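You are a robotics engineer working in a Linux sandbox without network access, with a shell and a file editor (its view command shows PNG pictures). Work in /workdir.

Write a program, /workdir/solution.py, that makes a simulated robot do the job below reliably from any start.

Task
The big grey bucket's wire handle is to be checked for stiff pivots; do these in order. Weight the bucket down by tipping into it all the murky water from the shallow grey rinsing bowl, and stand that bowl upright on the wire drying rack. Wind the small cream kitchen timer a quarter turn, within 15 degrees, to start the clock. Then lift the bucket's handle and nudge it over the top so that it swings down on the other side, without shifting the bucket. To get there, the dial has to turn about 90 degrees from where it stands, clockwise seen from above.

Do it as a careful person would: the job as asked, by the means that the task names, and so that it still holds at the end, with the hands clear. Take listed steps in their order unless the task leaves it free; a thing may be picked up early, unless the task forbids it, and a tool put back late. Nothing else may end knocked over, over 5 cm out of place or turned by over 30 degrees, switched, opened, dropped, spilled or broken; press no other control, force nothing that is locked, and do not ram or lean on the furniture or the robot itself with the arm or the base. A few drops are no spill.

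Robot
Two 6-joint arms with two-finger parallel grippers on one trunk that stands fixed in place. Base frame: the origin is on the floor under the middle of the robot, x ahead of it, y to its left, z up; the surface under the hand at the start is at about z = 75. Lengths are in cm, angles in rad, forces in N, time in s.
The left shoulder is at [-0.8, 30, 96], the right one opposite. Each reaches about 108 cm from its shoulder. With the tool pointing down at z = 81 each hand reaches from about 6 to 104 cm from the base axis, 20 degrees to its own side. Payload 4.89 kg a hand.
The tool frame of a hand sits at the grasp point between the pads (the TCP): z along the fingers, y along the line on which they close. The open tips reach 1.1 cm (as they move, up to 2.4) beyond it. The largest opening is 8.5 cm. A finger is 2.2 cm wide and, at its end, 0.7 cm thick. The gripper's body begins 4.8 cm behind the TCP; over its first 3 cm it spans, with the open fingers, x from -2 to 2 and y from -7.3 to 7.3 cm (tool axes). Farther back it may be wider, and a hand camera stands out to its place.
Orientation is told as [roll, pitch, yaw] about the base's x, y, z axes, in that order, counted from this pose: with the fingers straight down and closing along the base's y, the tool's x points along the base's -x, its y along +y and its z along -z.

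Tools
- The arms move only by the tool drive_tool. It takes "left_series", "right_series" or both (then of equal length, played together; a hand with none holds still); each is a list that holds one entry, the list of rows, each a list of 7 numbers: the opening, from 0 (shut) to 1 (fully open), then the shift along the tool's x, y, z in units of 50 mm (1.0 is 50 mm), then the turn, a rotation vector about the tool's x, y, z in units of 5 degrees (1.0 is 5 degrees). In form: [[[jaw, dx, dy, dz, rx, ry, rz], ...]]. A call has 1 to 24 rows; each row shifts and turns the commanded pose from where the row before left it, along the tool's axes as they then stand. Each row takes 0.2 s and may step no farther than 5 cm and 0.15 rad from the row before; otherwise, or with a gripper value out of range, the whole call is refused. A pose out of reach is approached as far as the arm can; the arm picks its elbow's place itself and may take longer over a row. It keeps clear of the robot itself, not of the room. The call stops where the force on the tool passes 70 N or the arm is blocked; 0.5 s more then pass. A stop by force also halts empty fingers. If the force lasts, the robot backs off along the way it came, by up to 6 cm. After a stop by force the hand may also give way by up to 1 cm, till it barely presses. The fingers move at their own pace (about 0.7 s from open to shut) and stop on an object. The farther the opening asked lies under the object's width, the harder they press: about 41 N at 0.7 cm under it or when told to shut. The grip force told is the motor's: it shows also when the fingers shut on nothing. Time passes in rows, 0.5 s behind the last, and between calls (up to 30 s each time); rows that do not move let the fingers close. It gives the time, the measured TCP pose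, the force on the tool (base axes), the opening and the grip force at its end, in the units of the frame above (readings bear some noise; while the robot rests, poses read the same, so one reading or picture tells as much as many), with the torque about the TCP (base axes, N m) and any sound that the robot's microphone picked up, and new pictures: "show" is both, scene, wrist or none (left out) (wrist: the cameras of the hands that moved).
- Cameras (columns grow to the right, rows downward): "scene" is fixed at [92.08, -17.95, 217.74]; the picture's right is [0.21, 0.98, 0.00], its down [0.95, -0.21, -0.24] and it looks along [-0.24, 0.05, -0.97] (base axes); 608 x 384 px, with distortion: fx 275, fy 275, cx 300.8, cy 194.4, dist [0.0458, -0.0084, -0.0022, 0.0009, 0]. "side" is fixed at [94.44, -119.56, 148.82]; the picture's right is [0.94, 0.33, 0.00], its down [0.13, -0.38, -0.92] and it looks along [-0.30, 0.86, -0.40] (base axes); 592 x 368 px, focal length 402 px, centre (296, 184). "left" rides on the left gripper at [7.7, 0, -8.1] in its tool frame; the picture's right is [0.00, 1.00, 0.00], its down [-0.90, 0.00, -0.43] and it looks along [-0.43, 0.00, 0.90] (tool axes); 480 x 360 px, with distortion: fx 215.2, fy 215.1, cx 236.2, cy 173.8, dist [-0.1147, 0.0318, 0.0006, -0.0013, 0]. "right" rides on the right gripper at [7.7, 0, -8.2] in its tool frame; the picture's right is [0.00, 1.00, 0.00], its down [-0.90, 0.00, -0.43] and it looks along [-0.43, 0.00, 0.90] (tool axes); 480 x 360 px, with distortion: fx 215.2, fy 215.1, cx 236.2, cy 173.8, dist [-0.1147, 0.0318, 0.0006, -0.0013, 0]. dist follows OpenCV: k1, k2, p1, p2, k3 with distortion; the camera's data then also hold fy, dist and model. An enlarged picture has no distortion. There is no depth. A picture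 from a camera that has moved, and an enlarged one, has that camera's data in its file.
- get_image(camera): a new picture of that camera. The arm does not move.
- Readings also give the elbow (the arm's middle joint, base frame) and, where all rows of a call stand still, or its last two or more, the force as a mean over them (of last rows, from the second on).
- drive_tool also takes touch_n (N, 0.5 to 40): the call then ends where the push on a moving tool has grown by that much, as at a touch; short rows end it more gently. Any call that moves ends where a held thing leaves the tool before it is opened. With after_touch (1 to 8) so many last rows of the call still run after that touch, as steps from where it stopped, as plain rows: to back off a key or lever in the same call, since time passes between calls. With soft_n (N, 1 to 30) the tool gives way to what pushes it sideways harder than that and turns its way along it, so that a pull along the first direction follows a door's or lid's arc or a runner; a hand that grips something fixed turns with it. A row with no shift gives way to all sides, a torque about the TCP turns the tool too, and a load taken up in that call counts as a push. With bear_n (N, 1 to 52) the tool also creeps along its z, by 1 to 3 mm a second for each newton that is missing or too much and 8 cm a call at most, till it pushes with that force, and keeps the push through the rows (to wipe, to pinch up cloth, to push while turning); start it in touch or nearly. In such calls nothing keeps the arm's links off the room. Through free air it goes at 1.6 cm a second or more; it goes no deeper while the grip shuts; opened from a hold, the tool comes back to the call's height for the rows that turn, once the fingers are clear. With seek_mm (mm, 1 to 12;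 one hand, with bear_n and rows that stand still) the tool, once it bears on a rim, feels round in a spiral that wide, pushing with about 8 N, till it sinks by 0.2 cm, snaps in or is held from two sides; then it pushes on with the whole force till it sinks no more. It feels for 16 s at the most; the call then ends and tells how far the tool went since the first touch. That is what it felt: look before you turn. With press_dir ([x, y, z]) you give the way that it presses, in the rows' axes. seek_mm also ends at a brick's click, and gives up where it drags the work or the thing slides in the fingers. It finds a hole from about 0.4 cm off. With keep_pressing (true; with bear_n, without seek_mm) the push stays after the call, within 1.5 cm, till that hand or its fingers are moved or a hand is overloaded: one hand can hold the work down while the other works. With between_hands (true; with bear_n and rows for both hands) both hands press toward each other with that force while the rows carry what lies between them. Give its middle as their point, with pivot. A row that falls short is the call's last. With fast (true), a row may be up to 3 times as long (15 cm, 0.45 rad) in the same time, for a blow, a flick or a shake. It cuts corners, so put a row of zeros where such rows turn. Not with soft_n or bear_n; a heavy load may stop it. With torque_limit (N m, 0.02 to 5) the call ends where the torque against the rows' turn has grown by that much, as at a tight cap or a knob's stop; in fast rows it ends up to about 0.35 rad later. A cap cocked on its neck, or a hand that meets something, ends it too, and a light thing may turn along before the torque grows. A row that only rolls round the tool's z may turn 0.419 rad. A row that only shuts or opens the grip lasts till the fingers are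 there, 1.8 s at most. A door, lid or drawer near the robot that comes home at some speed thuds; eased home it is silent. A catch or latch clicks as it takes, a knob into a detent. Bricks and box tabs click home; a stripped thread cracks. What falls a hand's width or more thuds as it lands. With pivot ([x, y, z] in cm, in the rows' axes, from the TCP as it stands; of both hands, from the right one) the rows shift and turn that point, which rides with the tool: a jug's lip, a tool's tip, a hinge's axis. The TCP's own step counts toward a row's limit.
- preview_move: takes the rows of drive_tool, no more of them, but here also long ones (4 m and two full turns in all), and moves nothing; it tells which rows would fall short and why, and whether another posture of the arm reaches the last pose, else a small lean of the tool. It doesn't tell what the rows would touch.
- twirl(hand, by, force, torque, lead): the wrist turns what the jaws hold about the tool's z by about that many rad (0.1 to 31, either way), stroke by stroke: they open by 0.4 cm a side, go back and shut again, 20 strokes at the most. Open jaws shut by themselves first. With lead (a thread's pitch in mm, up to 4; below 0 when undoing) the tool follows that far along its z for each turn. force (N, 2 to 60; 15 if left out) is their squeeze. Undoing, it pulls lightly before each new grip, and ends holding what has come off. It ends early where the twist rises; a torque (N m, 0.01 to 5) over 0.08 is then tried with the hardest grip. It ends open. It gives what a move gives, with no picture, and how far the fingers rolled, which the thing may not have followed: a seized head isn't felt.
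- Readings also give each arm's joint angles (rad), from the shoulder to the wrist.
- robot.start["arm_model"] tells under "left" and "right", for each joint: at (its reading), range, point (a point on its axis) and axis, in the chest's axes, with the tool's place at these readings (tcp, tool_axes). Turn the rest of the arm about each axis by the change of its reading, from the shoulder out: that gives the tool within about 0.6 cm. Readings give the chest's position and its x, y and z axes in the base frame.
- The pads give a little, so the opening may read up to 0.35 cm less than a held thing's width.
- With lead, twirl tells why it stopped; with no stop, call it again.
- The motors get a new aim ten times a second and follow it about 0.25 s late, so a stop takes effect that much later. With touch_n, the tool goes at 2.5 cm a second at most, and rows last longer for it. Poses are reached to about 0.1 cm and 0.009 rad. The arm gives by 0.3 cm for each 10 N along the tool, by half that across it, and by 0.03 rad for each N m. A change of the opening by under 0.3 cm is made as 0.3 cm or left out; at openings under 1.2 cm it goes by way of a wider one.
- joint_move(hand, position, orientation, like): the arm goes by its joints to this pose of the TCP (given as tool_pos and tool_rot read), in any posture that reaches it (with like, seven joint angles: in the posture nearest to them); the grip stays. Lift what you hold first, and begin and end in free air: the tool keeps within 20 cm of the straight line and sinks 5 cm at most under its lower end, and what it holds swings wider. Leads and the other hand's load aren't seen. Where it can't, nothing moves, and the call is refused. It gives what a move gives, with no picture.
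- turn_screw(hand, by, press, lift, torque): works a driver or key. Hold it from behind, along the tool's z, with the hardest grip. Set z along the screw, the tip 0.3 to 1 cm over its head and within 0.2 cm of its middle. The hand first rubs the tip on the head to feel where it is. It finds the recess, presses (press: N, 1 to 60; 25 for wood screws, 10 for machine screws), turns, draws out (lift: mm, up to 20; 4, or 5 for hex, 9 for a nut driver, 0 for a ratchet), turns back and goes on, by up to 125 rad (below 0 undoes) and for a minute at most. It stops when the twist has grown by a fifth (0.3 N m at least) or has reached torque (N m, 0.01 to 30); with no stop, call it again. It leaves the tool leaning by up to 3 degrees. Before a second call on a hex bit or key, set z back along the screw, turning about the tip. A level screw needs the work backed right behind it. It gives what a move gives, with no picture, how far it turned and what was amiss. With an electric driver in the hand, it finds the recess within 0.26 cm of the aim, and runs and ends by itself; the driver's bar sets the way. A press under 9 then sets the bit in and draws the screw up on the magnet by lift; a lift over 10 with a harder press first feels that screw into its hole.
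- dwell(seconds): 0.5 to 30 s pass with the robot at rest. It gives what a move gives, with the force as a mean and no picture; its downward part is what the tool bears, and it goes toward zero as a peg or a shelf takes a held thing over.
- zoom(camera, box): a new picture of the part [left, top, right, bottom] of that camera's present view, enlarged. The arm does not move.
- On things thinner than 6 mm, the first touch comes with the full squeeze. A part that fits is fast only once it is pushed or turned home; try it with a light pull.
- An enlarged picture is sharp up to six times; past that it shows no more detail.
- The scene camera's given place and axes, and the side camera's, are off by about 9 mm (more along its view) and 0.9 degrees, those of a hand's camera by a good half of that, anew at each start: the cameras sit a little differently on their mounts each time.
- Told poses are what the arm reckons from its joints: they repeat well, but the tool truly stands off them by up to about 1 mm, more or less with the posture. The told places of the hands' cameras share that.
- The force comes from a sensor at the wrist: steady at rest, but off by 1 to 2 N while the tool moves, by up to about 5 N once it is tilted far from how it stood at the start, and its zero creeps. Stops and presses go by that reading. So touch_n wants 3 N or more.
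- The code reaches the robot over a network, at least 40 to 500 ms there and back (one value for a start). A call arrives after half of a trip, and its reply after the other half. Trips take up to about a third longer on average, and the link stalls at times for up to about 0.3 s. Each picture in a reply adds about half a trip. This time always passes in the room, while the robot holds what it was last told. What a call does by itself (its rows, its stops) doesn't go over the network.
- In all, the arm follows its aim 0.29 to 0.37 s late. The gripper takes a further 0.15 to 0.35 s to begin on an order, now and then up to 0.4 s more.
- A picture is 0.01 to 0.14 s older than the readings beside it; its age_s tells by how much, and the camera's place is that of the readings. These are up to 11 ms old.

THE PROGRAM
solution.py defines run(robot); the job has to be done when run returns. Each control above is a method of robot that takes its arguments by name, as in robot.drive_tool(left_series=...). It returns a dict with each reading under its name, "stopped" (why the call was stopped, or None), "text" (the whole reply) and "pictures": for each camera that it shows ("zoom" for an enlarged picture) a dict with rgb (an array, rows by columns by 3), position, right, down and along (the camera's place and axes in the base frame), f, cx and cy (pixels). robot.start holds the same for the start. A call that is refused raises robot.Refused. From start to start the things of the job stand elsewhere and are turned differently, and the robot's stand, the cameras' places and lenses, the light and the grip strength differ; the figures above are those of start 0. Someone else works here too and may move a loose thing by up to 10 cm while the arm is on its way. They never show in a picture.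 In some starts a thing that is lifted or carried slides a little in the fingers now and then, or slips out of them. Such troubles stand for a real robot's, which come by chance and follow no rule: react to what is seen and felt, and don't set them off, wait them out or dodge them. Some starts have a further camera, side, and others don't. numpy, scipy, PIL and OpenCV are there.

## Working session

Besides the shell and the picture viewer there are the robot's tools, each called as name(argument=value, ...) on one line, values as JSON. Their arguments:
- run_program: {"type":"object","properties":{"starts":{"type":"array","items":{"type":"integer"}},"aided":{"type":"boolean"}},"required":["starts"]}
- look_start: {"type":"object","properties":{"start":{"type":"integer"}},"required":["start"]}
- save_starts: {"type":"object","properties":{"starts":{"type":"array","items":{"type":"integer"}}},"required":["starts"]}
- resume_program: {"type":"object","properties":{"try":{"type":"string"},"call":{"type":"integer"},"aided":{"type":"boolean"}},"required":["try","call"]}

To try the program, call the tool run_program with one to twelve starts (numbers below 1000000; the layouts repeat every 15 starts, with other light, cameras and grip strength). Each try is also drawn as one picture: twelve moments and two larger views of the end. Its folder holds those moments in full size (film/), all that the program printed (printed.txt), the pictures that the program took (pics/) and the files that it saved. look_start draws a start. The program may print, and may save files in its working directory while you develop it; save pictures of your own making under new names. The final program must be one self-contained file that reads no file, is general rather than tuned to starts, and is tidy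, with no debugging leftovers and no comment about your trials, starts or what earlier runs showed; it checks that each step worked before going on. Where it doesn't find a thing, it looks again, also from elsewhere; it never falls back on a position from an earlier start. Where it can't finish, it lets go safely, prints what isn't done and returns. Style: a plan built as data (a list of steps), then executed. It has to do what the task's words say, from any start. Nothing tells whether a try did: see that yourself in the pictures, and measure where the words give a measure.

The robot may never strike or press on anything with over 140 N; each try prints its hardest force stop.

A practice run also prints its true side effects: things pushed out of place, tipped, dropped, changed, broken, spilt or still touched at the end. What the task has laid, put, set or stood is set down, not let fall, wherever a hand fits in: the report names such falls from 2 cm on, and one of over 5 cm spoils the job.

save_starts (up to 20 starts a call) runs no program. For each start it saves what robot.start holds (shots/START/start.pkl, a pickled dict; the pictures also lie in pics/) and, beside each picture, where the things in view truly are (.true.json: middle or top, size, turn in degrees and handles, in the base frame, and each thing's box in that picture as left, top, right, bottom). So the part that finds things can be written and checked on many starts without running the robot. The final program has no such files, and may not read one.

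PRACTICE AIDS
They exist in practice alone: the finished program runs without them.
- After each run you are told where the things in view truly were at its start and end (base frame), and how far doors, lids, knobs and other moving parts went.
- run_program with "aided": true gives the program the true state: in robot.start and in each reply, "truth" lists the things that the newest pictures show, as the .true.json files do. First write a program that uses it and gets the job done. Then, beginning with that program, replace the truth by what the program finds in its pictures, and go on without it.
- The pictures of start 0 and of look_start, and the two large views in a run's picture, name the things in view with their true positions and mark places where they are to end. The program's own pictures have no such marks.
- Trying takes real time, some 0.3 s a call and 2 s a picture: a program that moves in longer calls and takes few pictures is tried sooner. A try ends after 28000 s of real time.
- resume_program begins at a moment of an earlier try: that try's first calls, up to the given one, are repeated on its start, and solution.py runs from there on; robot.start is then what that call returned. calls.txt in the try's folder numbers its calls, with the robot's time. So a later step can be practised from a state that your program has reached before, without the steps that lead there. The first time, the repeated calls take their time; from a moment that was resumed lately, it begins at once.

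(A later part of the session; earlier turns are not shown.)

run_program(starts=[3000,3001,3002,3003,3004,3005,3006,3008])

```text
start 3000: the program ran to its end; ended at 205 s after 132 calls; force stops 0; side effects: none; picture: runs/022_start3000/film.png
truly, at the start (base frame, cm): grey rinsing bowl middle [104.7, -17.0, 78.2], turned -50.0 degrees; slop bucket middle [44.6, 9.9, 88.2], turned -1.0 degrees; wire drying rack top [43.0, -18.0, 77.2], turned -90.0 degrees; dial middle [40.9, -62.6, 79.8], turned to 0.0 degrees (shut 0.0, open 355.0); slop bucket handle middle [44.3, -3.4, 98.8], turned to 93.0 degrees (shut 93.0, open -93.0)
truly, at the end (base frame, cm): grey rinsing bowl middle [43.0, -17.5, 80.4], turned 89.0 degrees; slop bucket middle [44.6, 9.9, 88.2], turned -1.0 degrees; wire drying rack top [43.0, -18.0, 77.2], turned -90.0 degrees; dial middle [41.3, -62.5, 79.8], turned to 87.4 degrees (shut 0.0, open 355.0); slop bucket handle middle [44.9, 23.2, 98.8], turned to -93.0 degrees (shut 93.0, open -93.0); leopard spotted pot middle [69.7, -28.7, 84.5], turned -90.0 degrees; wire drying rack middle [43.0, -18.0, 76.1], turned -90.0 degrees
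truly, parts that move: dial turns from 0 (shut) to 355 (open) degrees: 0 at the start, 0 to 92.9 on the way, 87.4 at the end; slop bucket handle turns from 93 (shut) to -93 (open) degrees: 93 at the start, -93 to 93 on the way, -93 at the end; lilac turntable turns from 0 (shut) to 360 (open) degrees: -0 at the start, -0 to -0 on the way, -0 at the end; kitchen scale tare button slides from 0 (shut) to 2 (open) mm: -0 at the start, -0 to -0 on the way, -0 at the end
bowl tipped to 105 degrees, about 300 ml poured
dial turned by 92 degrees
all done

start 3001: the program ran to its end; ended at 273 s after 128 calls; force stops 0; side effects: none; picture: runs/022_start3001/film.png
truly, at the start (base frame, cm): grey rinsing bowl middle [104.7, -22.0, 78.2], turned -50.0 degrees; slop bucket middle [47.7, 8.9, 88.2], turned 12.0 degrees; wire drying rack top [43.0, -23.0, 77.2], turned -90.0 degrees; dial middle [43.9, -41.9, 79.8], turned to 0.0 degrees (shut 0.0, open 355.0); slop bucket handle middle [50.5, -4.1, 98.8], turned to 93.0 degrees (shut 93.0, open -93.0)
truly, at the end (base frame, cm): grey rinsing bowl middle [42.7, -23.2, 80.4], turned 90.0 degrees; slop bucket middle [47.7, 8.9, 88.2], turned 12.0 degrees; wire drying rack top [43.0, -23.0, 77.2], turned -90.0 degrees; dial middle [44.2, -42.0, 79.8], turned to 84.1 degrees (shut 0.0, open 355.0); slop bucket handle middle [44.9, 21.9, 98.8], turned to -93.0 degrees (shut 93.0, open -93.0); kitchen timer middle [44.2, -42.0, 76.7], turned 59.0 degrees; wire drying rack middle [43.0, -23.0, 76.1], turned -90.0 degrees; leopard spotted pot middle [69.7, -33.7, 84.5], turned -90.0 degrees
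truly, parts that move: dial turns from 0 (shut) to 355 (open) degrees: 0 at the start, 0 to 91.4 on the way, 84.1 at the end; slop bucket handle turns from 93 (shut) to -93 (open) degrees: 93 at the start, -93 to 93 on the way, -93 at the end; lilac turntable turns from 0 (shut) to 360 (open) degrees: -0 at the start, -0 to -0 on the way, -0 at the end; kitchen scale tare button slides from 0 (shut) to 2 (open) mm: -0 at the start, -0 to -0 on the way, -0 at the end
bowl tipped to 105 degrees, about 370 ml poured
dial turned by 91 degrees
all done

start 3002: the program ran to its end; ended at 222 s after 130 calls; force stops 0; side effects: none; picture: runs/022_start3002/film.png
truly, at the start (base frame, cm): grey rinsing bowl middle [99.7, -17.0, 78.2], turned -50.0 degrees; slop bucket middle [47.0, 15.0, 88.2], turned 0.0 degrees; wire drying rack top [38.0, -18.0, 77.2], turned -90.0 degrees; dial middle [39.0, -46.4, 79.8], turned to 0.0 degrees (shut 0.0, open 355.0); slop bucket handle middle [47.0, 1.7, 98.8], turned to 93.0 degrees (shut 93.0, open -93.0)
truly, at the end (base frame, cm): grey rinsing bowl middle [37.8, -17.9, 80.4], turned 90.0 degrees; slop bucket middle [47.0, 15.0, 88.2], turned 0.0 degrees; wire drying rack top [38.0, -18.0, 77.2], turned -90.0 degrees; dial middle [39.1, -46.5, 79.8], turned to 86.9 degrees (shut 0.0, open 355.0); slop bucket handle middle [47.0, 28.3, 98.8], turned to -93.0 degrees (shut 93.0, open -93.0); leopard spotted pot middle [64.7, -28.7, 84.5], turned -90.0 degrees; kitchen timer middle [39.1, -46.5, 76.7], turned 28.0 degrees; wire drying rack middle [38.0, -18.0, 76.1], turned -90.0 degrees
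truly, parts that move: dial turns from 0 (shut) to 355 (open) degrees: 0 at the start, 0 to 92.8 on the way, 86.9 at the end; slop bucket handle turns from 93 (shut) to -93 (open) degrees: 93 at the start, -93 to 93 on the way, -93 at the end; lilac turntable turns from 0 (shut) to 360 (open) degrees: -0 at the start, -0 to -0 on the way, -0 at the end; kitchen scale tare button slides from 0 (shut) to 2 (open) mm: -0 at the start, -0 to -0 on the way, -0 at the end
bowl tipped to 105 degrees, about 310 ml poured
dial turned by 92 degrees
all done

start 3003: the program ran to its end; ended at 227 s after 132 calls; force stops 0; side effects: none; picture: runs/022_start3003/film.png
truly, at the start (base frame, cm): grey rinsing bowl middle [99.7, -22.0, 78.2], turned -50.0 degrees; slop bucket middle [47.0, 10.0, 88.2], turned 0.0 degrees; wire drying rack top [38.0, -23.0, 77.2], turned -90.0 degrees; dial middle [36.5, -57.1, 79.8], turned to 0.0 degrees (shut 0.0, open 355.0); slop bucket handle middle [47.0, -3.3, 98.8], turned to 93.0 degrees (shut 93.0, open -93.0)
truly, at the end (base frame, cm): grey rinsing bowl middle [37.6, -23.1, 80.4], turned 87.0 degrees; slop bucket middle [47.0, 10.0, 88.2], turned 0.0 degrees; wire drying rack top [38.0, -23.0, 77.2], turned -90.0 degrees; dial middle [36.5, -57.2, 79.8], turned to 89.6 degrees (shut 0.0, open 355.0); slop bucket handle middle [47.0, 23.3, 98.8], turned to -93.0 degrees (shut 93.0, open -93.0); leopard spotted pot middle [64.7, -33.7, 84.5], turned -90.0 degrees; wire drying rack middle [38.0, -23.0, 76.1], turned -90.0 degrees; lilac turntable middle [63.9, -35.4, 78.2], turned to -0.0 degrees (shut 0.0, open 360.0)
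truly, parts that move: dial turns from 0 (shut) to 355 (open) degrees: 0 at the start, 0 to 95.9 on the way, 89.6 at the end; slop bucket handle turns from 93 (shut) to -93 (open) degrees: 93 at the start, -93 to 93 on the way, -93 at the end; lilac turntable turns from 0 (shut) to 360 (open) degrees: -0 at the start, -0 to -0 on the way, -0 at the end; kitchen scale tare button slides from 0 (shut) to 2 (open) mm: -0 at the start, -0 to -0 on the way, -0 at the end
bowl tipped to 104 degrees, about 390 ml poured
dial turned by 96 degrees
all done

start 3004: the program ran to its end; ended at 219 s after 130 calls; force stops 0; side effects: none; picture: runs/022_start3004/film.png
truly, at the start (base frame, cm): grey rinsing bowl middle [104.7, -22.0, 78.2], turned -50.0 degrees; slop bucket middle [48.8, 10.8, 88.2], turned 3.0 degrees; wire drying rack top [43.0, -23.0, 77.2], turned -90.0 degrees; dial middle [32.5, -46.0, 79.8], turned to 0.0 degrees (shut 0.0, open 355.0); slop bucket handle middle [49.5, -2.4, 98.8], turned to 93.0 degrees (shut 93.0, open -93.0)
truly, at the end (base frame, cm): grey rinsing bowl middle [42.8, -23.0, 80.4], turned 92.0 degrees; slop bucket middle [48.8, 10.8, 88.2], turned 3.0 degrees; wire drying rack top [43.0, -23.0, 77.2], turned -90.0 degrees; dial middle [32.3, -46.1, 79.8], turned to 90.5 degrees (shut 0.0, open 355.0); slop bucket handle middle [48.1, 24.0, 98.8], turned to -93.0 degrees (shut 93.0, open -93.0); kitchen timer middle [32.3, -46.1, 76.7], turned 28.0 degrees; wire drying rack middle [43.0, -23.0, 76.1], turned -90.0 degrees; leopard spotted pot middle [69.7, -33.7, 84.5], turned -90.0 degrees
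truly, parts that move: dial turns from 0 (shut) to 355 (open) degrees: 0 at the start, 0 to 96.6 on the way, 90.5 at the end; slop bucket handle turns from 93 (shut) to -93 (open) degrees: 93 at the start, -93 to 93 on the way, -93 at the end; lilac turntable turns from 0 (shut) to 360 (open) degrees: -0 at the start, -0 to -0 on the way, -0 at the end; kitchen scale tare button slides from 0 (shut) to 2 (open) mm: -0 at the start, -0 to -0 on the way, -0 at the end
bowl tipped to 105 degrees, about 340 ml poured
dial turned by 96 degrees
all done

start 3005: the program ran to its end; ended at 253 s after 128 calls; force stops 0; side effects: none; picture: runs/022_start3005/film.png
truly, at the start (base frame, cm): grey rinsing bowl middle [99.7, -22.0, 78.2], turned -50.0 degrees; slop bucket middle [47.0, 10.0, 88.2], turned 0.0 degrees; wire drying rack top [38.0, -23.0, 77.2], turned -90.0 degrees; dial middle [37.0, -40.3, 79.8], turned to 0.0 degrees (shut 0.0, open 355.0); slop bucket handle middle [47.0, -3.3, 98.8], turned to 93.0 degrees (shut 93.0, open -93.0)
truly, at the end (base frame, cm): grey rinsing bowl middle [37.9, -23.3, 80.4], turned 91.0 degrees; slop bucket middle [47.0, 10.0, 88.2], turned 0.0 degrees; wire drying rack top [38.0, -23.0, 77.2], turned -90.0 degrees; dial middle [37.1, -40.3, 79.8], turned to 88.3 degrees (shut 0.0, open 355.0); slop bucket handle middle [47.0, 23.3, 98.8], turned to -93.0 degrees (shut 93.0, open -93.0); leopard spotted pot middle [64.7, -33.7, 84.5], turned -90.0 degrees; kitchen timer middle [37.1, -40.3, 76.7], turned 1.0 degrees; wire drying rack middle [38.0, -23.0, 76.1], turned -90.0 degrees; lilac turntable middle [63.9, -35.4, 78.2], turned to -0.0 degrees (shut 0.0, open 360.0)
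truly, parts that move: dial turns from 0 (shut) to 355 (open) degrees: 0 at the start, 0 to 95 on the way, 88.3 at the end; slop bucket handle turns from 93 (shut) to -93 (open) degrees: 93 at the start, -93 to 93 on the way, -93 at the end; lilac turntable turns from 0 (shut) to 360 (open) degrees: -0 at the start, -0 to -0 on the way, -0 at the end; kitchen scale tare button slides from 0 (shut) to 2 (open) mm: -0 at the start, -0 to -0 on the way, -0 at the end
bowl tipped to 105 degrees, about 340 ml poured
dial turned by 94 degrees
all done

start 3006: the program ran to its end; ended at 227 s after 130 calls; force stops 0; side effects: none; picture: runs/022_start3006/film.png
truly, at the start (base frame, cm): grey rinsing bowl middle [99.7, -22.0, 78.2], turned -50.0 degrees; slop bucket middle [43.7, 9.9, 88.2], turned 6.0 degrees; wire drying rack top [38.0, -23.0, 77.2], turned -90.0 degrees; dial middle [40.9, -54.1, 79.8], turned to 0.0 degrees (shut 0.0, open 355.0); slop bucket handle middle [45.1, -3.3, 98.8], turned to 93.0 degrees (shut 93.0, open -93.0)
truly, at the end (base frame, cm): grey rinsing bowl middle [37.9, -22.9, 80.4], turned 88.0 degrees; slop bucket middle [43.7, 9.9, 88.2], turned 6.0 degrees; wire drying rack top [38.0, -23.0, 77.2], turned -90.0 degrees; dial middle [41.0, -54.0, 79.8], turned to 90.7 degrees (shut 0.0, open 355.0); slop bucket handle middle [42.3, 23.1, 98.8], turned to -93.0 degrees (shut 93.0, open -93.0); leopard spotted pot middle [64.7, -33.7, 84.5], turned -90.0 degrees; wire drying rack middle [38.0, -23.0, 76.1], turned -90.0 degrees; kitchen timer middle [41.0, -54.0, 76.7], turned -75.0 degrees; lilac turntable middle [63.9, -35.4, 78.2], turned to -0.0 degrees (shut 0.0, open 360.0)
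truly, parts that move: dial turns from 0 (shut) to 355 (open) degrees: 0 at the start, 0 to 96.9 on the way, 90.7 at the end; slop bucket handle turns from 93 (shut) to -93 (open) degrees: 93 at the start, -93 to 93 on the way, -93 at the end; lilac turntable turns from 0 (shut) to 360 (open) degrees: -0 at the start, -0 to -0 on the way, -0 at the end; kitchen scale tare button slides from 0 (shut) to 2 (open) mm: -0 at the start, -0 to -0 on the way, -0 at the end
bowl tipped to 105 degrees, about 350 ml poured
dial turned by 97 degrees
all done

start 3008: the program ran to its end; ended at 274 s after 131 calls; force stops 0; side effects: none; picture: runs/022_start3008/film.png
truly, at the start (base frame, cm): grey rinsing bowl middle [99.7, -22.0, 78.2], turned -50.0 degrees; slop bucket middle [45.0, 6.3, 88.2], turned -88.0 degrees; wire drying rack top [38.0, -23.0, 77.2], turned -90.0 degrees; dial middle [40.5, -44.9, 79.8], turned to 0.0 degrees (shut 0.0, open 355.0); slop bucket handle middle [31.7, 5.7, 98.8], turned to 93.0 degrees (shut 93.0, open -93.0)
truly, at the end (base frame, cm): grey rinsing bowl middle [37.8, -23.0, 80.4], turned 91.0 degrees; slop bucket middle [45.0, 6.3, 88.2], turned -88.0 degrees; wire drying rack top [38.0, -23.0, 77.2], turned -90.0 degrees; dial middle [40.5, -45.0, 79.8], turned to 88.9 degrees (shut 0.0, open 355.0); slop bucket handle middle [58.3, 6.9, 98.8], turned to -93.0 degrees (shut 93.0, open -93.0); leopard spotted pot middle [64.7, -33.7, 84.5], turned -90.0 degrees; kitchen timer middle [40.5, -45.0, 76.7], turned -2.0 degrees; wire drying rack middle [38.0, -23.0, 76.1], turned -90.0 degrees; lilac turntable middle [63.9, -35.4, 78.2], turned to -0.0 degrees (shut 0.0, open 360.0)
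truly, parts that move: dial turns from 0 (shut) to 355 (open) degrees: 0 at the start, 0 to 95.5 on the way, 88.9 at the end; slop bucket handle turns from 93 (shut) to -93 (open) degrees: 93 at the start, -93 to 93 on the way, -93 at the end; lilac turntable turns from 0 (shut) to 360 (open) degrees: -0 at the start, -0 to -0 on the way, -0 at the end; kitchen scale tare button slides from 0 (shut) to 2 (open) mm: -0 at the start, -0 to -0 on the way, -0 at the end
bowl tipped to 105 degrees, about 300 ml poured
dial turned by 95 degrees
all done
```

run_program(starts=[3007,3009,3010,3011,3012,3013,3014])

```text
start 3007: the program ran to its end; ended at 221 s after 129 calls; force stops 0; side effects: none; picture: runs/023_start3007/film.png
truly, at the start (base frame, cm): grey rinsing bowl middle [99.7, -17.0, 78.2], turned -50.0 degrees; slop bucket middle [47.0, 15.0, 88.2], turned 0.0 degrees; wire drying rack top [38.0, -18.0, 77.2], turned -90.0 degrees; dial middle [39.0, -39.1, 79.8], turned to 0.0 degrees (shut 0.0, open 355.0); slop bucket handle middle [47.0, 1.7, 98.8], turned to 93.0 degrees (shut 93.0, open -93.0)
truly, at the end (base frame, cm): grey rinsing bowl middle [37.8, -17.8, 80.4], turned 90.0 degrees; slop bucket middle [47.0, 15.0, 88.2], turned 0.0 degrees; wire drying rack top [38.0, -18.0, 77.2], turned -90.0 degrees; dial middle [39.0, -39.2, 79.8], turned to 89.3 degrees (shut 0.0, open 355.0); slop bucket handle middle [47.0, 28.3, 98.8], turned to -93.0 degrees (shut 93.0, open -93.0); kitchen timer middle [39.0, -39.2, 76.7], turned -85.0 degrees; leopard spotted pot middle [64.7, -28.7, 84.5], turned -90.0 degrees; wire drying rack middle [38.0, -18.0, 76.1], turned -90.0 degrees
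truly, parts that move: dial turns from 0 (shut) to 355 (open) degrees: 0 at the start, 0 to 95.2 on the way, 89.3 at the end; slop bucket handle turns from 93 (shut) to -93 (open) degrees: 93 at the start, -93 to 93 on the way, -93 at the end; lilac turntable turns from 0 (shut) to 360 (open) degrees: -0 at the start, -0 to -0 on the way, -0 at the end; kitchen scale tare button slides from 0 (shut) to 2 (open) mm: -0 at the start, -0 to -0 on the way, -0 at the end
bowl tipped to 106 degrees, about 310 ml poured
dial turned by 94 degrees
all done

start 3009: the program ran to its end; ended at 213 s after 130 calls; force stops 0; side effects: none; picture: runs/023_start3009/film.png
truly, at the start (base frame, cm): grey rinsing bowl middle [99.7, -17.0, 78.2], turned -50.0 degrees; slop bucket middle [47.0, 15.0, 88.2], turned 0.0 degrees; wire drying rack top [38.0, -18.0, 77.2], turned -90.0 degrees; dial middle [44.7, -51.6, 79.8], turned to 0.0 degrees (shut 0.0, open 355.0); slop bucket handle middle [47.0, 1.7, 98.8], turned to 93.0 degrees (shut 93.0, open -93.0)
truly, at the end (base frame, cm): grey rinsing bowl middle [37.9, -17.8, 80.4], turned 89.0 degrees; slop bucket middle [47.0, 15.0, 88.2], turned 0.0 degrees; wire drying rack top [38.0, -18.0, 77.2], turned -90.0 degrees; dial middle [44.7, -51.7, 79.8], turned to 89.1 degrees (shut 0.0, open 355.0); slop bucket handle middle [47.0, 28.3, 98.8], turned to -93.0 degrees (shut 93.0, open -93.0); leopard spotted pot middle [64.7, -28.7, 84.5], turned -90.0 degrees; kitchen timer middle [44.7, -51.7, 76.7], turned 172.0 degrees; wire drying rack middle [38.0, -18.0, 76.1], turned -90.0 degrees
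truly, parts that move: dial turns from 0 (shut) to 355 (open) degrees: 0 at the start, 0 to 94.6 on the way, 89.1 at the end; slop bucket handle turns from 93 (shut) to -93 (open) degrees: 93 at the start, -93 to 93 on the way, -93 at the end; lilac turntable turns from 0 (shut) to 360 (open) degrees: -0 at the start, -0 to -0 on the way, -0 at the end; kitchen scale tare button slides from 0 (shut) to 2 (open) mm: -0 at the start, -0 to -0 on the way, -0 at the end
bowl tipped to 104 degrees, about 330 ml poured
dial turned by 94 degrees
all done

start 3010: the program ran to its end; ended at 272 s after 130 calls; force stops 0; side effects: none; picture: runs/023_start3010/film.png
truly, at the start (base frame, cm): grey rinsing bowl middle [99.7, -22.0, 78.2], turned -50.0 degrees; slop bucket middle [47.0, 10.0, 88.2], turned 0.0 degrees; wire drying rack top [38.0, -23.0, 77.2], turned -90.0 degrees; dial middle [36.6, -62.0, 79.8], turned to 0.0 degrees (shut 0.0, open 355.0); slop bucket handle middle [47.0, -3.3, 98.8], turned to 93.0 degrees (shut 93.0, open -93.0)
truly, at the end (base frame, cm): grey rinsing bowl middle [37.8, -23.2, 80.4], turned 89.0 degrees; slop bucket middle [47.0, 10.0, 88.2], turned 0.0 degrees; wire drying rack top [38.0, -23.0, 77.2], turned -90.0 degrees; dial middle [36.6, -62.0, 79.8], turned to 88.7 degrees (shut 0.0, open 355.0); slop bucket handle middle [47.0, 23.3, 98.8], turned to -93.0 degrees (shut 93.0, open -93.0); leopard spotted pot middle [64.7, -33.7, 84.5], turned -90.0 degrees; wire drying rack middle [38.0, -23.0, 76.1], turned -90.0 degrees; lilac turntable middle [63.9, -35.4, 78.2], turned to -0.0 degrees (shut 0.0, open 360.0)
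truly, parts that move: dial turns from 0 (shut) to 355 (open) degrees: 0 at the start, 0 to 95.9 on the way, 88.7 at the end; slop bucket handle turns from 93 (shut) to -93 (open) degrees: 93 at the start, -93 to 93 on the way, -93 at the end; lilac turntable turns from 0 (shut) to 360 (open) degrees: -0 at the start, -0 to -0 on the way, -0 at the end; kitchen scale tare button slides from 0 (shut) to 2 (open) mm: -0 at the start, -0 to -0 on the way, -0 at the end
bowl tipped to 104 degrees, about 330 ml poured
dial turned by 94 degrees
all done

start 3011: the program ran to its end; ended at 234 s after 135 calls; force stops 0; side effects: none; picture: runs/023_start3011/film.png
truly, at the start (base frame, cm): grey rinsing bowl middle [99.7, -22.0, 78.2], turned -50.0 degrees; slop bucket middle [47.0, 10.0, 88.2], turned 0.0 degrees; wire drying rack top [38.0, -23.0, 77.2], turned -90.0 degrees; dial middle [45.8, -66.7, 79.8], turned to 0.0 degrees (shut 0.0, open 355.0); slop bucket handle middle [47.0, -3.3, 98.8], turned to 93.0 degrees (shut 93.0, open -93.0)
truly, at the end (base frame, cm): grey rinsing bowl middle [37.9, -23.0, 80.4], turned 92.0 degrees; slop bucket middle [47.0, 10.0, 88.2], turned 0.0 degrees; wire drying rack top [38.0, -23.0, 77.2], turned -90.0 degrees; dial middle [45.9, -66.6, 79.8], turned to 89.9 degrees (shut 0.0, open 355.0); slop bucket handle middle [47.0, 23.3, 98.8], turned to -93.0 degrees (shut 93.0, open -93.0); leopard spotted pot middle [64.7, -33.7, 84.5], turned -90.0 degrees; wire drying rack middle [38.0, -23.0, 76.1], turned -90.0 degrees; lilac turntable middle [63.9, -35.4, 78.2], turned to -0.0 degrees (shut 0.0, open 360.0)
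truly, parts that move: dial turns from 0 (shut) to 355 (open) degrees: 0 at the start, 0 to 96.8 on the way, 89.9 at the end; slop bucket handle turns from 93 (shut) to -93 (open) degrees: 93 at the start, -93 to 93 on the way, -93 at the end; lilac turntable turns from 0 (shut) to 360 (open) degrees: -0 at the start, -0 to -0 on the way, -0 at the end; kitchen scale tare button slides from 0 (shut) to 2 (open) mm: -0 at the start, -0 to -0 on the way, -0 at the end
bowl tipped to 104 degrees, about 300 ml poured
dial turned by 96 degrees
all done

start 3012: the program ran to its end; ended at 240 s after 148 calls; force stops 0; side effects: none; picture: runs/023_start3012/film.png
truly, at the start (base frame, cm): grey rinsing bowl middle [104.7, -17.0, 78.2], turned -50.0 degrees; slop bucket middle [52.0, 15.0, 88.2], turned 0.0 degrees; wire drying rack top [43.0, -18.0, 77.2], turned -90.0 degrees; dial middle [50.6, -50.6, 79.8], turned to 0.0 degrees (shut 0.0, open 355.0); slop bucket handle middle [52.0, 1.7, 98.8], turned to 93.0 degrees (shut 93.0, open -93.0)
truly, at the end (base frame, cm): grey rinsing bowl middle [42.5, -18.2, 80.4], turned 94.0 degrees; slop bucket middle [52.0, 15.0, 88.2], turned 0.0 degrees; wire drying rack top [43.0, -18.0, 77.2], turned -90.0 degrees; dial middle [50.8, -50.3, 79.8], turned to 90.1 degrees (shut 0.0, open 355.0); slop bucket handle middle [52.0, 28.3, 98.8], turned to -93.0 degrees (shut 93.0, open -93.0); kitchen timer middle [50.8, -50.3, 76.7], turned -4.0 degrees; leopard spotted pot middle [69.7, -28.7, 84.5], turned -90.0 degrees; wire drying rack middle [43.0, -18.0, 76.1], turned -90.0 degrees
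truly, parts that move: dial turns from 0 (shut) to 355 (open) degrees: 0 at the start, 0 to 97 on the way, 90.1 at the end; slop bucket handle turns from 93 (shut) to -93 (open) degrees: 93 at the start, -93 to 93 on the way, -93 at the end; lilac turntable turns from 0 (shut) to 360 (open) degrees: -0 at the start, -0 to -0 on the way, -0 at the end; kitchen scale tare button slides from 0 (shut) to 2 (open) mm: -0 at the start, -0 to -0 on the way, -0 at the end
bowl tipped to 105 degrees, about 320 ml poured
dial turned by 97 degrees
all done

start 3013: the program ran to its end; ended at 227 s after 132 calls; force stops 0; side effects: none; picture: runs/023_start3013/film.png
truly, at the start (base frame, cm): grey rinsing bowl middle [99.7, -22.0, 78.2], turned -50.0 degrees; slop bucket middle [47.0, 10.0, 88.2], turned 0.0 degrees; wire drying rack top [38.0, -23.0, 77.2], turned -90.0 degrees; dial middle [33.2, -62.6, 79.8], turned to 0.0 degrees (shut 0.0, open 355.0); slop bucket handle middle [47.0, -3.3, 98.8], turned to 93.0 degrees (shut 93.0, open -93.0)
truly, at the end (base frame, cm): grey rinsing bowl middle [37.5, -22.9, 80.4], turned 90.0 degrees; slop bucket middle [47.0, 10.0, 88.2], turned 0.0 degrees; wire drying rack top [38.0, -23.0, 77.2], turned -90.0 degrees; dial middle [33.3, -62.6, 79.8], turned to 90.7 degrees (shut 0.0, open 355.0); slop bucket handle middle [47.0, 23.3, 98.8], turned to -93.0 degrees (shut 93.0, open -93.0); leopard spotted pot middle [64.7, -33.7, 84.5], turned -90.0 degrees; wire drying rack middle [38.0, -23.0, 76.1], turned -90.0 degrees; lilac turntable middle [63.9, -35.4, 78.2], turned to -0.0 degrees (shut 0.0, open 360.0)
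truly, parts that move: dial turns from 0 (shut) to 355 (open) degrees: 0 at the start, 0 to 97 on the way, 90.7 at the end; slop bucket handle turns from 93 (shut) to -93 (open) degrees: 93 at the start, -93 to 93 on the way, -93 at the end; lilac turntable turns from 0 (shut) to 360 (open) degrees: -0 at the start, -0 to -0 on the way, -0 at the end; kitchen scale tare button slides from 0 (shut) to 2 (open) mm: -0 at the start, -0 to -0 on the way, -0 at the end
bowl tipped to 106 degrees, about 340 ml poured
dial turned by 97 degrees
all done

start 3014: the program ran to its end; ended at 218 s after 134 calls; force stops 0; side effects: none; picture: runs/023_start3014/film.png
truly, at the start (base frame, cm): grey rinsing bowl middle [104.7, -22.0, 78.2], turned -50.0 degrees; slop bucket middle [52.0, 10.0, 88.2], turned 0.0 degrees; wire drying rack top [43.0, -23.0, 77.2], turned -90.0 degrees; dial middle [40.8, -57.7, 79.8], turned to 0.0 degrees (shut 0.0, open 355.0); slop bucket handle middle [52.0, -3.3, 98.8], turned to 93.0 degrees (shut 93.0, open -93.0)
truly, at the end (base frame, cm): grey rinsing bowl middle [42.9, -23.2, 80.4], turned 93.0 degrees; slop bucket middle [52.0, 10.0, 88.2], turned 0.0 degrees; wire drying rack top [43.0, -23.0, 77.2], turned -90.0 degrees; dial middle [40.8, -57.7, 79.8], turned to 91.2 degrees (shut 0.0, open 355.0); slop bucket handle middle [52.0, 23.3, 98.8], turned to -93.0 degrees (shut 93.0, open -93.0); wire drying rack middle [43.0, -23.0, 76.1], turned -90.0 degrees; leopard spotted pot middle [69.7, -33.7, 84.5], turned -90.0 degrees; kitchen timer middle [40.8, -57.7, 76.7], turned 173.0 degrees
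truly, parts that move: dial turns from 0 (shut) to 355 (open) degrees: 0 at the start, 0 to 96.7 on the way, 91.2 at the end; slop bucket handle turns from 93 (shut) to -93 (open) degrees: 93 at the start, -93 to 93 on the way, -93 at the end; lilac turntable turns from 0 (shut) to 360 (open) degrees: -0 at the start, -0 to -0 on the way, -0 at the end; kitchen scale tare button slides from 0 (shut) to 2 (open) mm: -0 at the start, -0 to -0 on the way, -0 at the end
bowl tipped to 105 degrees, about 400 ml poured
dial turned by 96 degrees
all done
```

```bash
cd /workdir && cmp solution.py dev/main.py && echo same && wc -l solution.py && ls runs | tail -20 && ls runs/023_start3012 && grep -nE "truth|open\(|pickle|imwrite|\.save\(" solution.py; for d in runs/022_* runs/023_*; do echo "== $d"; tail -3 $d/printed.txt; done
```

```text
same
1154 solution.py
020_start64
020_start72
020_start83
021_start66
021_start83
022_start3000
022_start3001
022_start3002
022_start3003
022_start3004
022_start3005
022_start3006
022_start3008
023_start3007
023_start3009
023_start3010
023_start3011
023_start3012
023_start3013
023_start3014
calls.txt
film
film.png
pics
printed.txt
solution.py
== runs/022_start3000
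bowl tipped to 105 degrees, about 300 ml poured
dial turned by 92 degrees
all done
== runs/022_start3001
bowl tipped to 105 degrees, about 370 ml poured
dial turned by 91 degrees
all done
== runs/022_start3002
bowl tipped to 105 degrees, about 310 ml poured
dial turned by 92 degrees
all done
== runs/022_start3003
bowl tipped to 104 degrees, about 390 ml poured
dial turned by 96 degrees
all done
== runs/022_start3004
bowl tipped to 105 degrees, about 340 ml poured
dial turned by 96 degrees
all done
== runs/022_start3005
bowl tipped to 105 degrees, about 340 ml poured
dial turned by 94 degrees
all done
== runs/022_start3006
bowl tipped to 105 degrees, about 350 ml poured
dial turned by 97 degrees
all done
== runs/022_start3008
bowl tipped to 105 degrees, about 300 ml poured
dial turned by 95 degrees
all done
== runs/023_start3007
bowl tipped to 106 degrees, about 310 ml poured
dial turned by 94 degrees
all done
== runs/023_start3009
bowl tipped to 104 degrees, about 330 ml poured
dial turned by 94 degrees
all done
== runs/023_start3010
bowl tipped to 104 degrees, about 330 ml poured
dial turned by 94 degrees
all done
== runs/023_start3011
bowl tipped to 104 degrees, about 300 ml poured
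dial turned by 96 degrees
all done
== runs/023_start3012
bowl tipped to 105 degrees, about 320 ml poured
dial turned by 97 degrees
all done
== runs/023_start3013
bowl tipped to 106 degrees, about 340 ml poured
dial turned by 97 degrees
all done
== runs/023_start3014
bowl tipped to 105 degrees, about 400 ml poured
dial turned by 96 degrees
all done
```

View /workdir/runs/023_start3012/film.png

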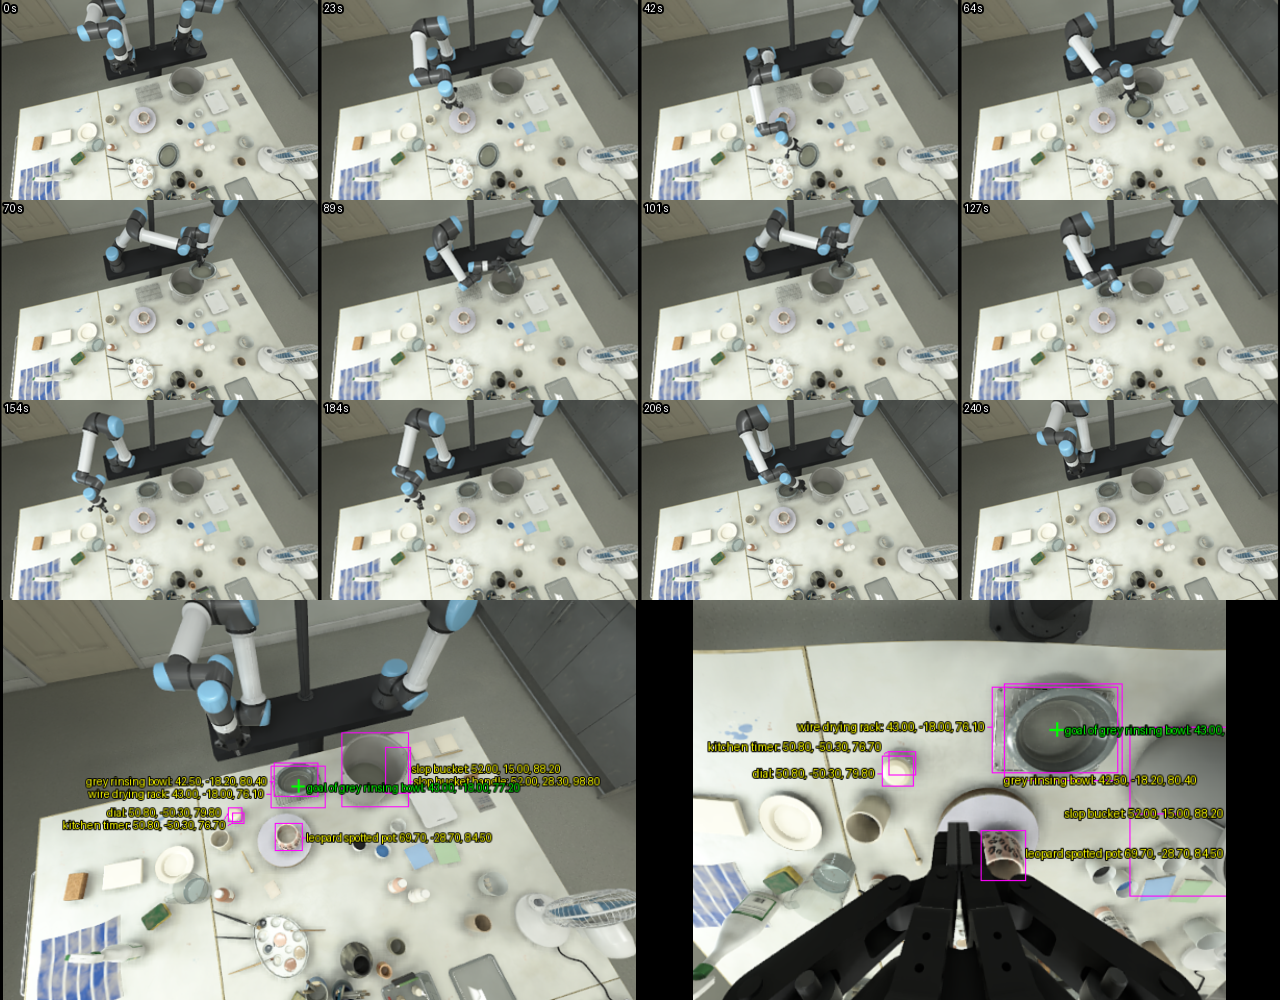

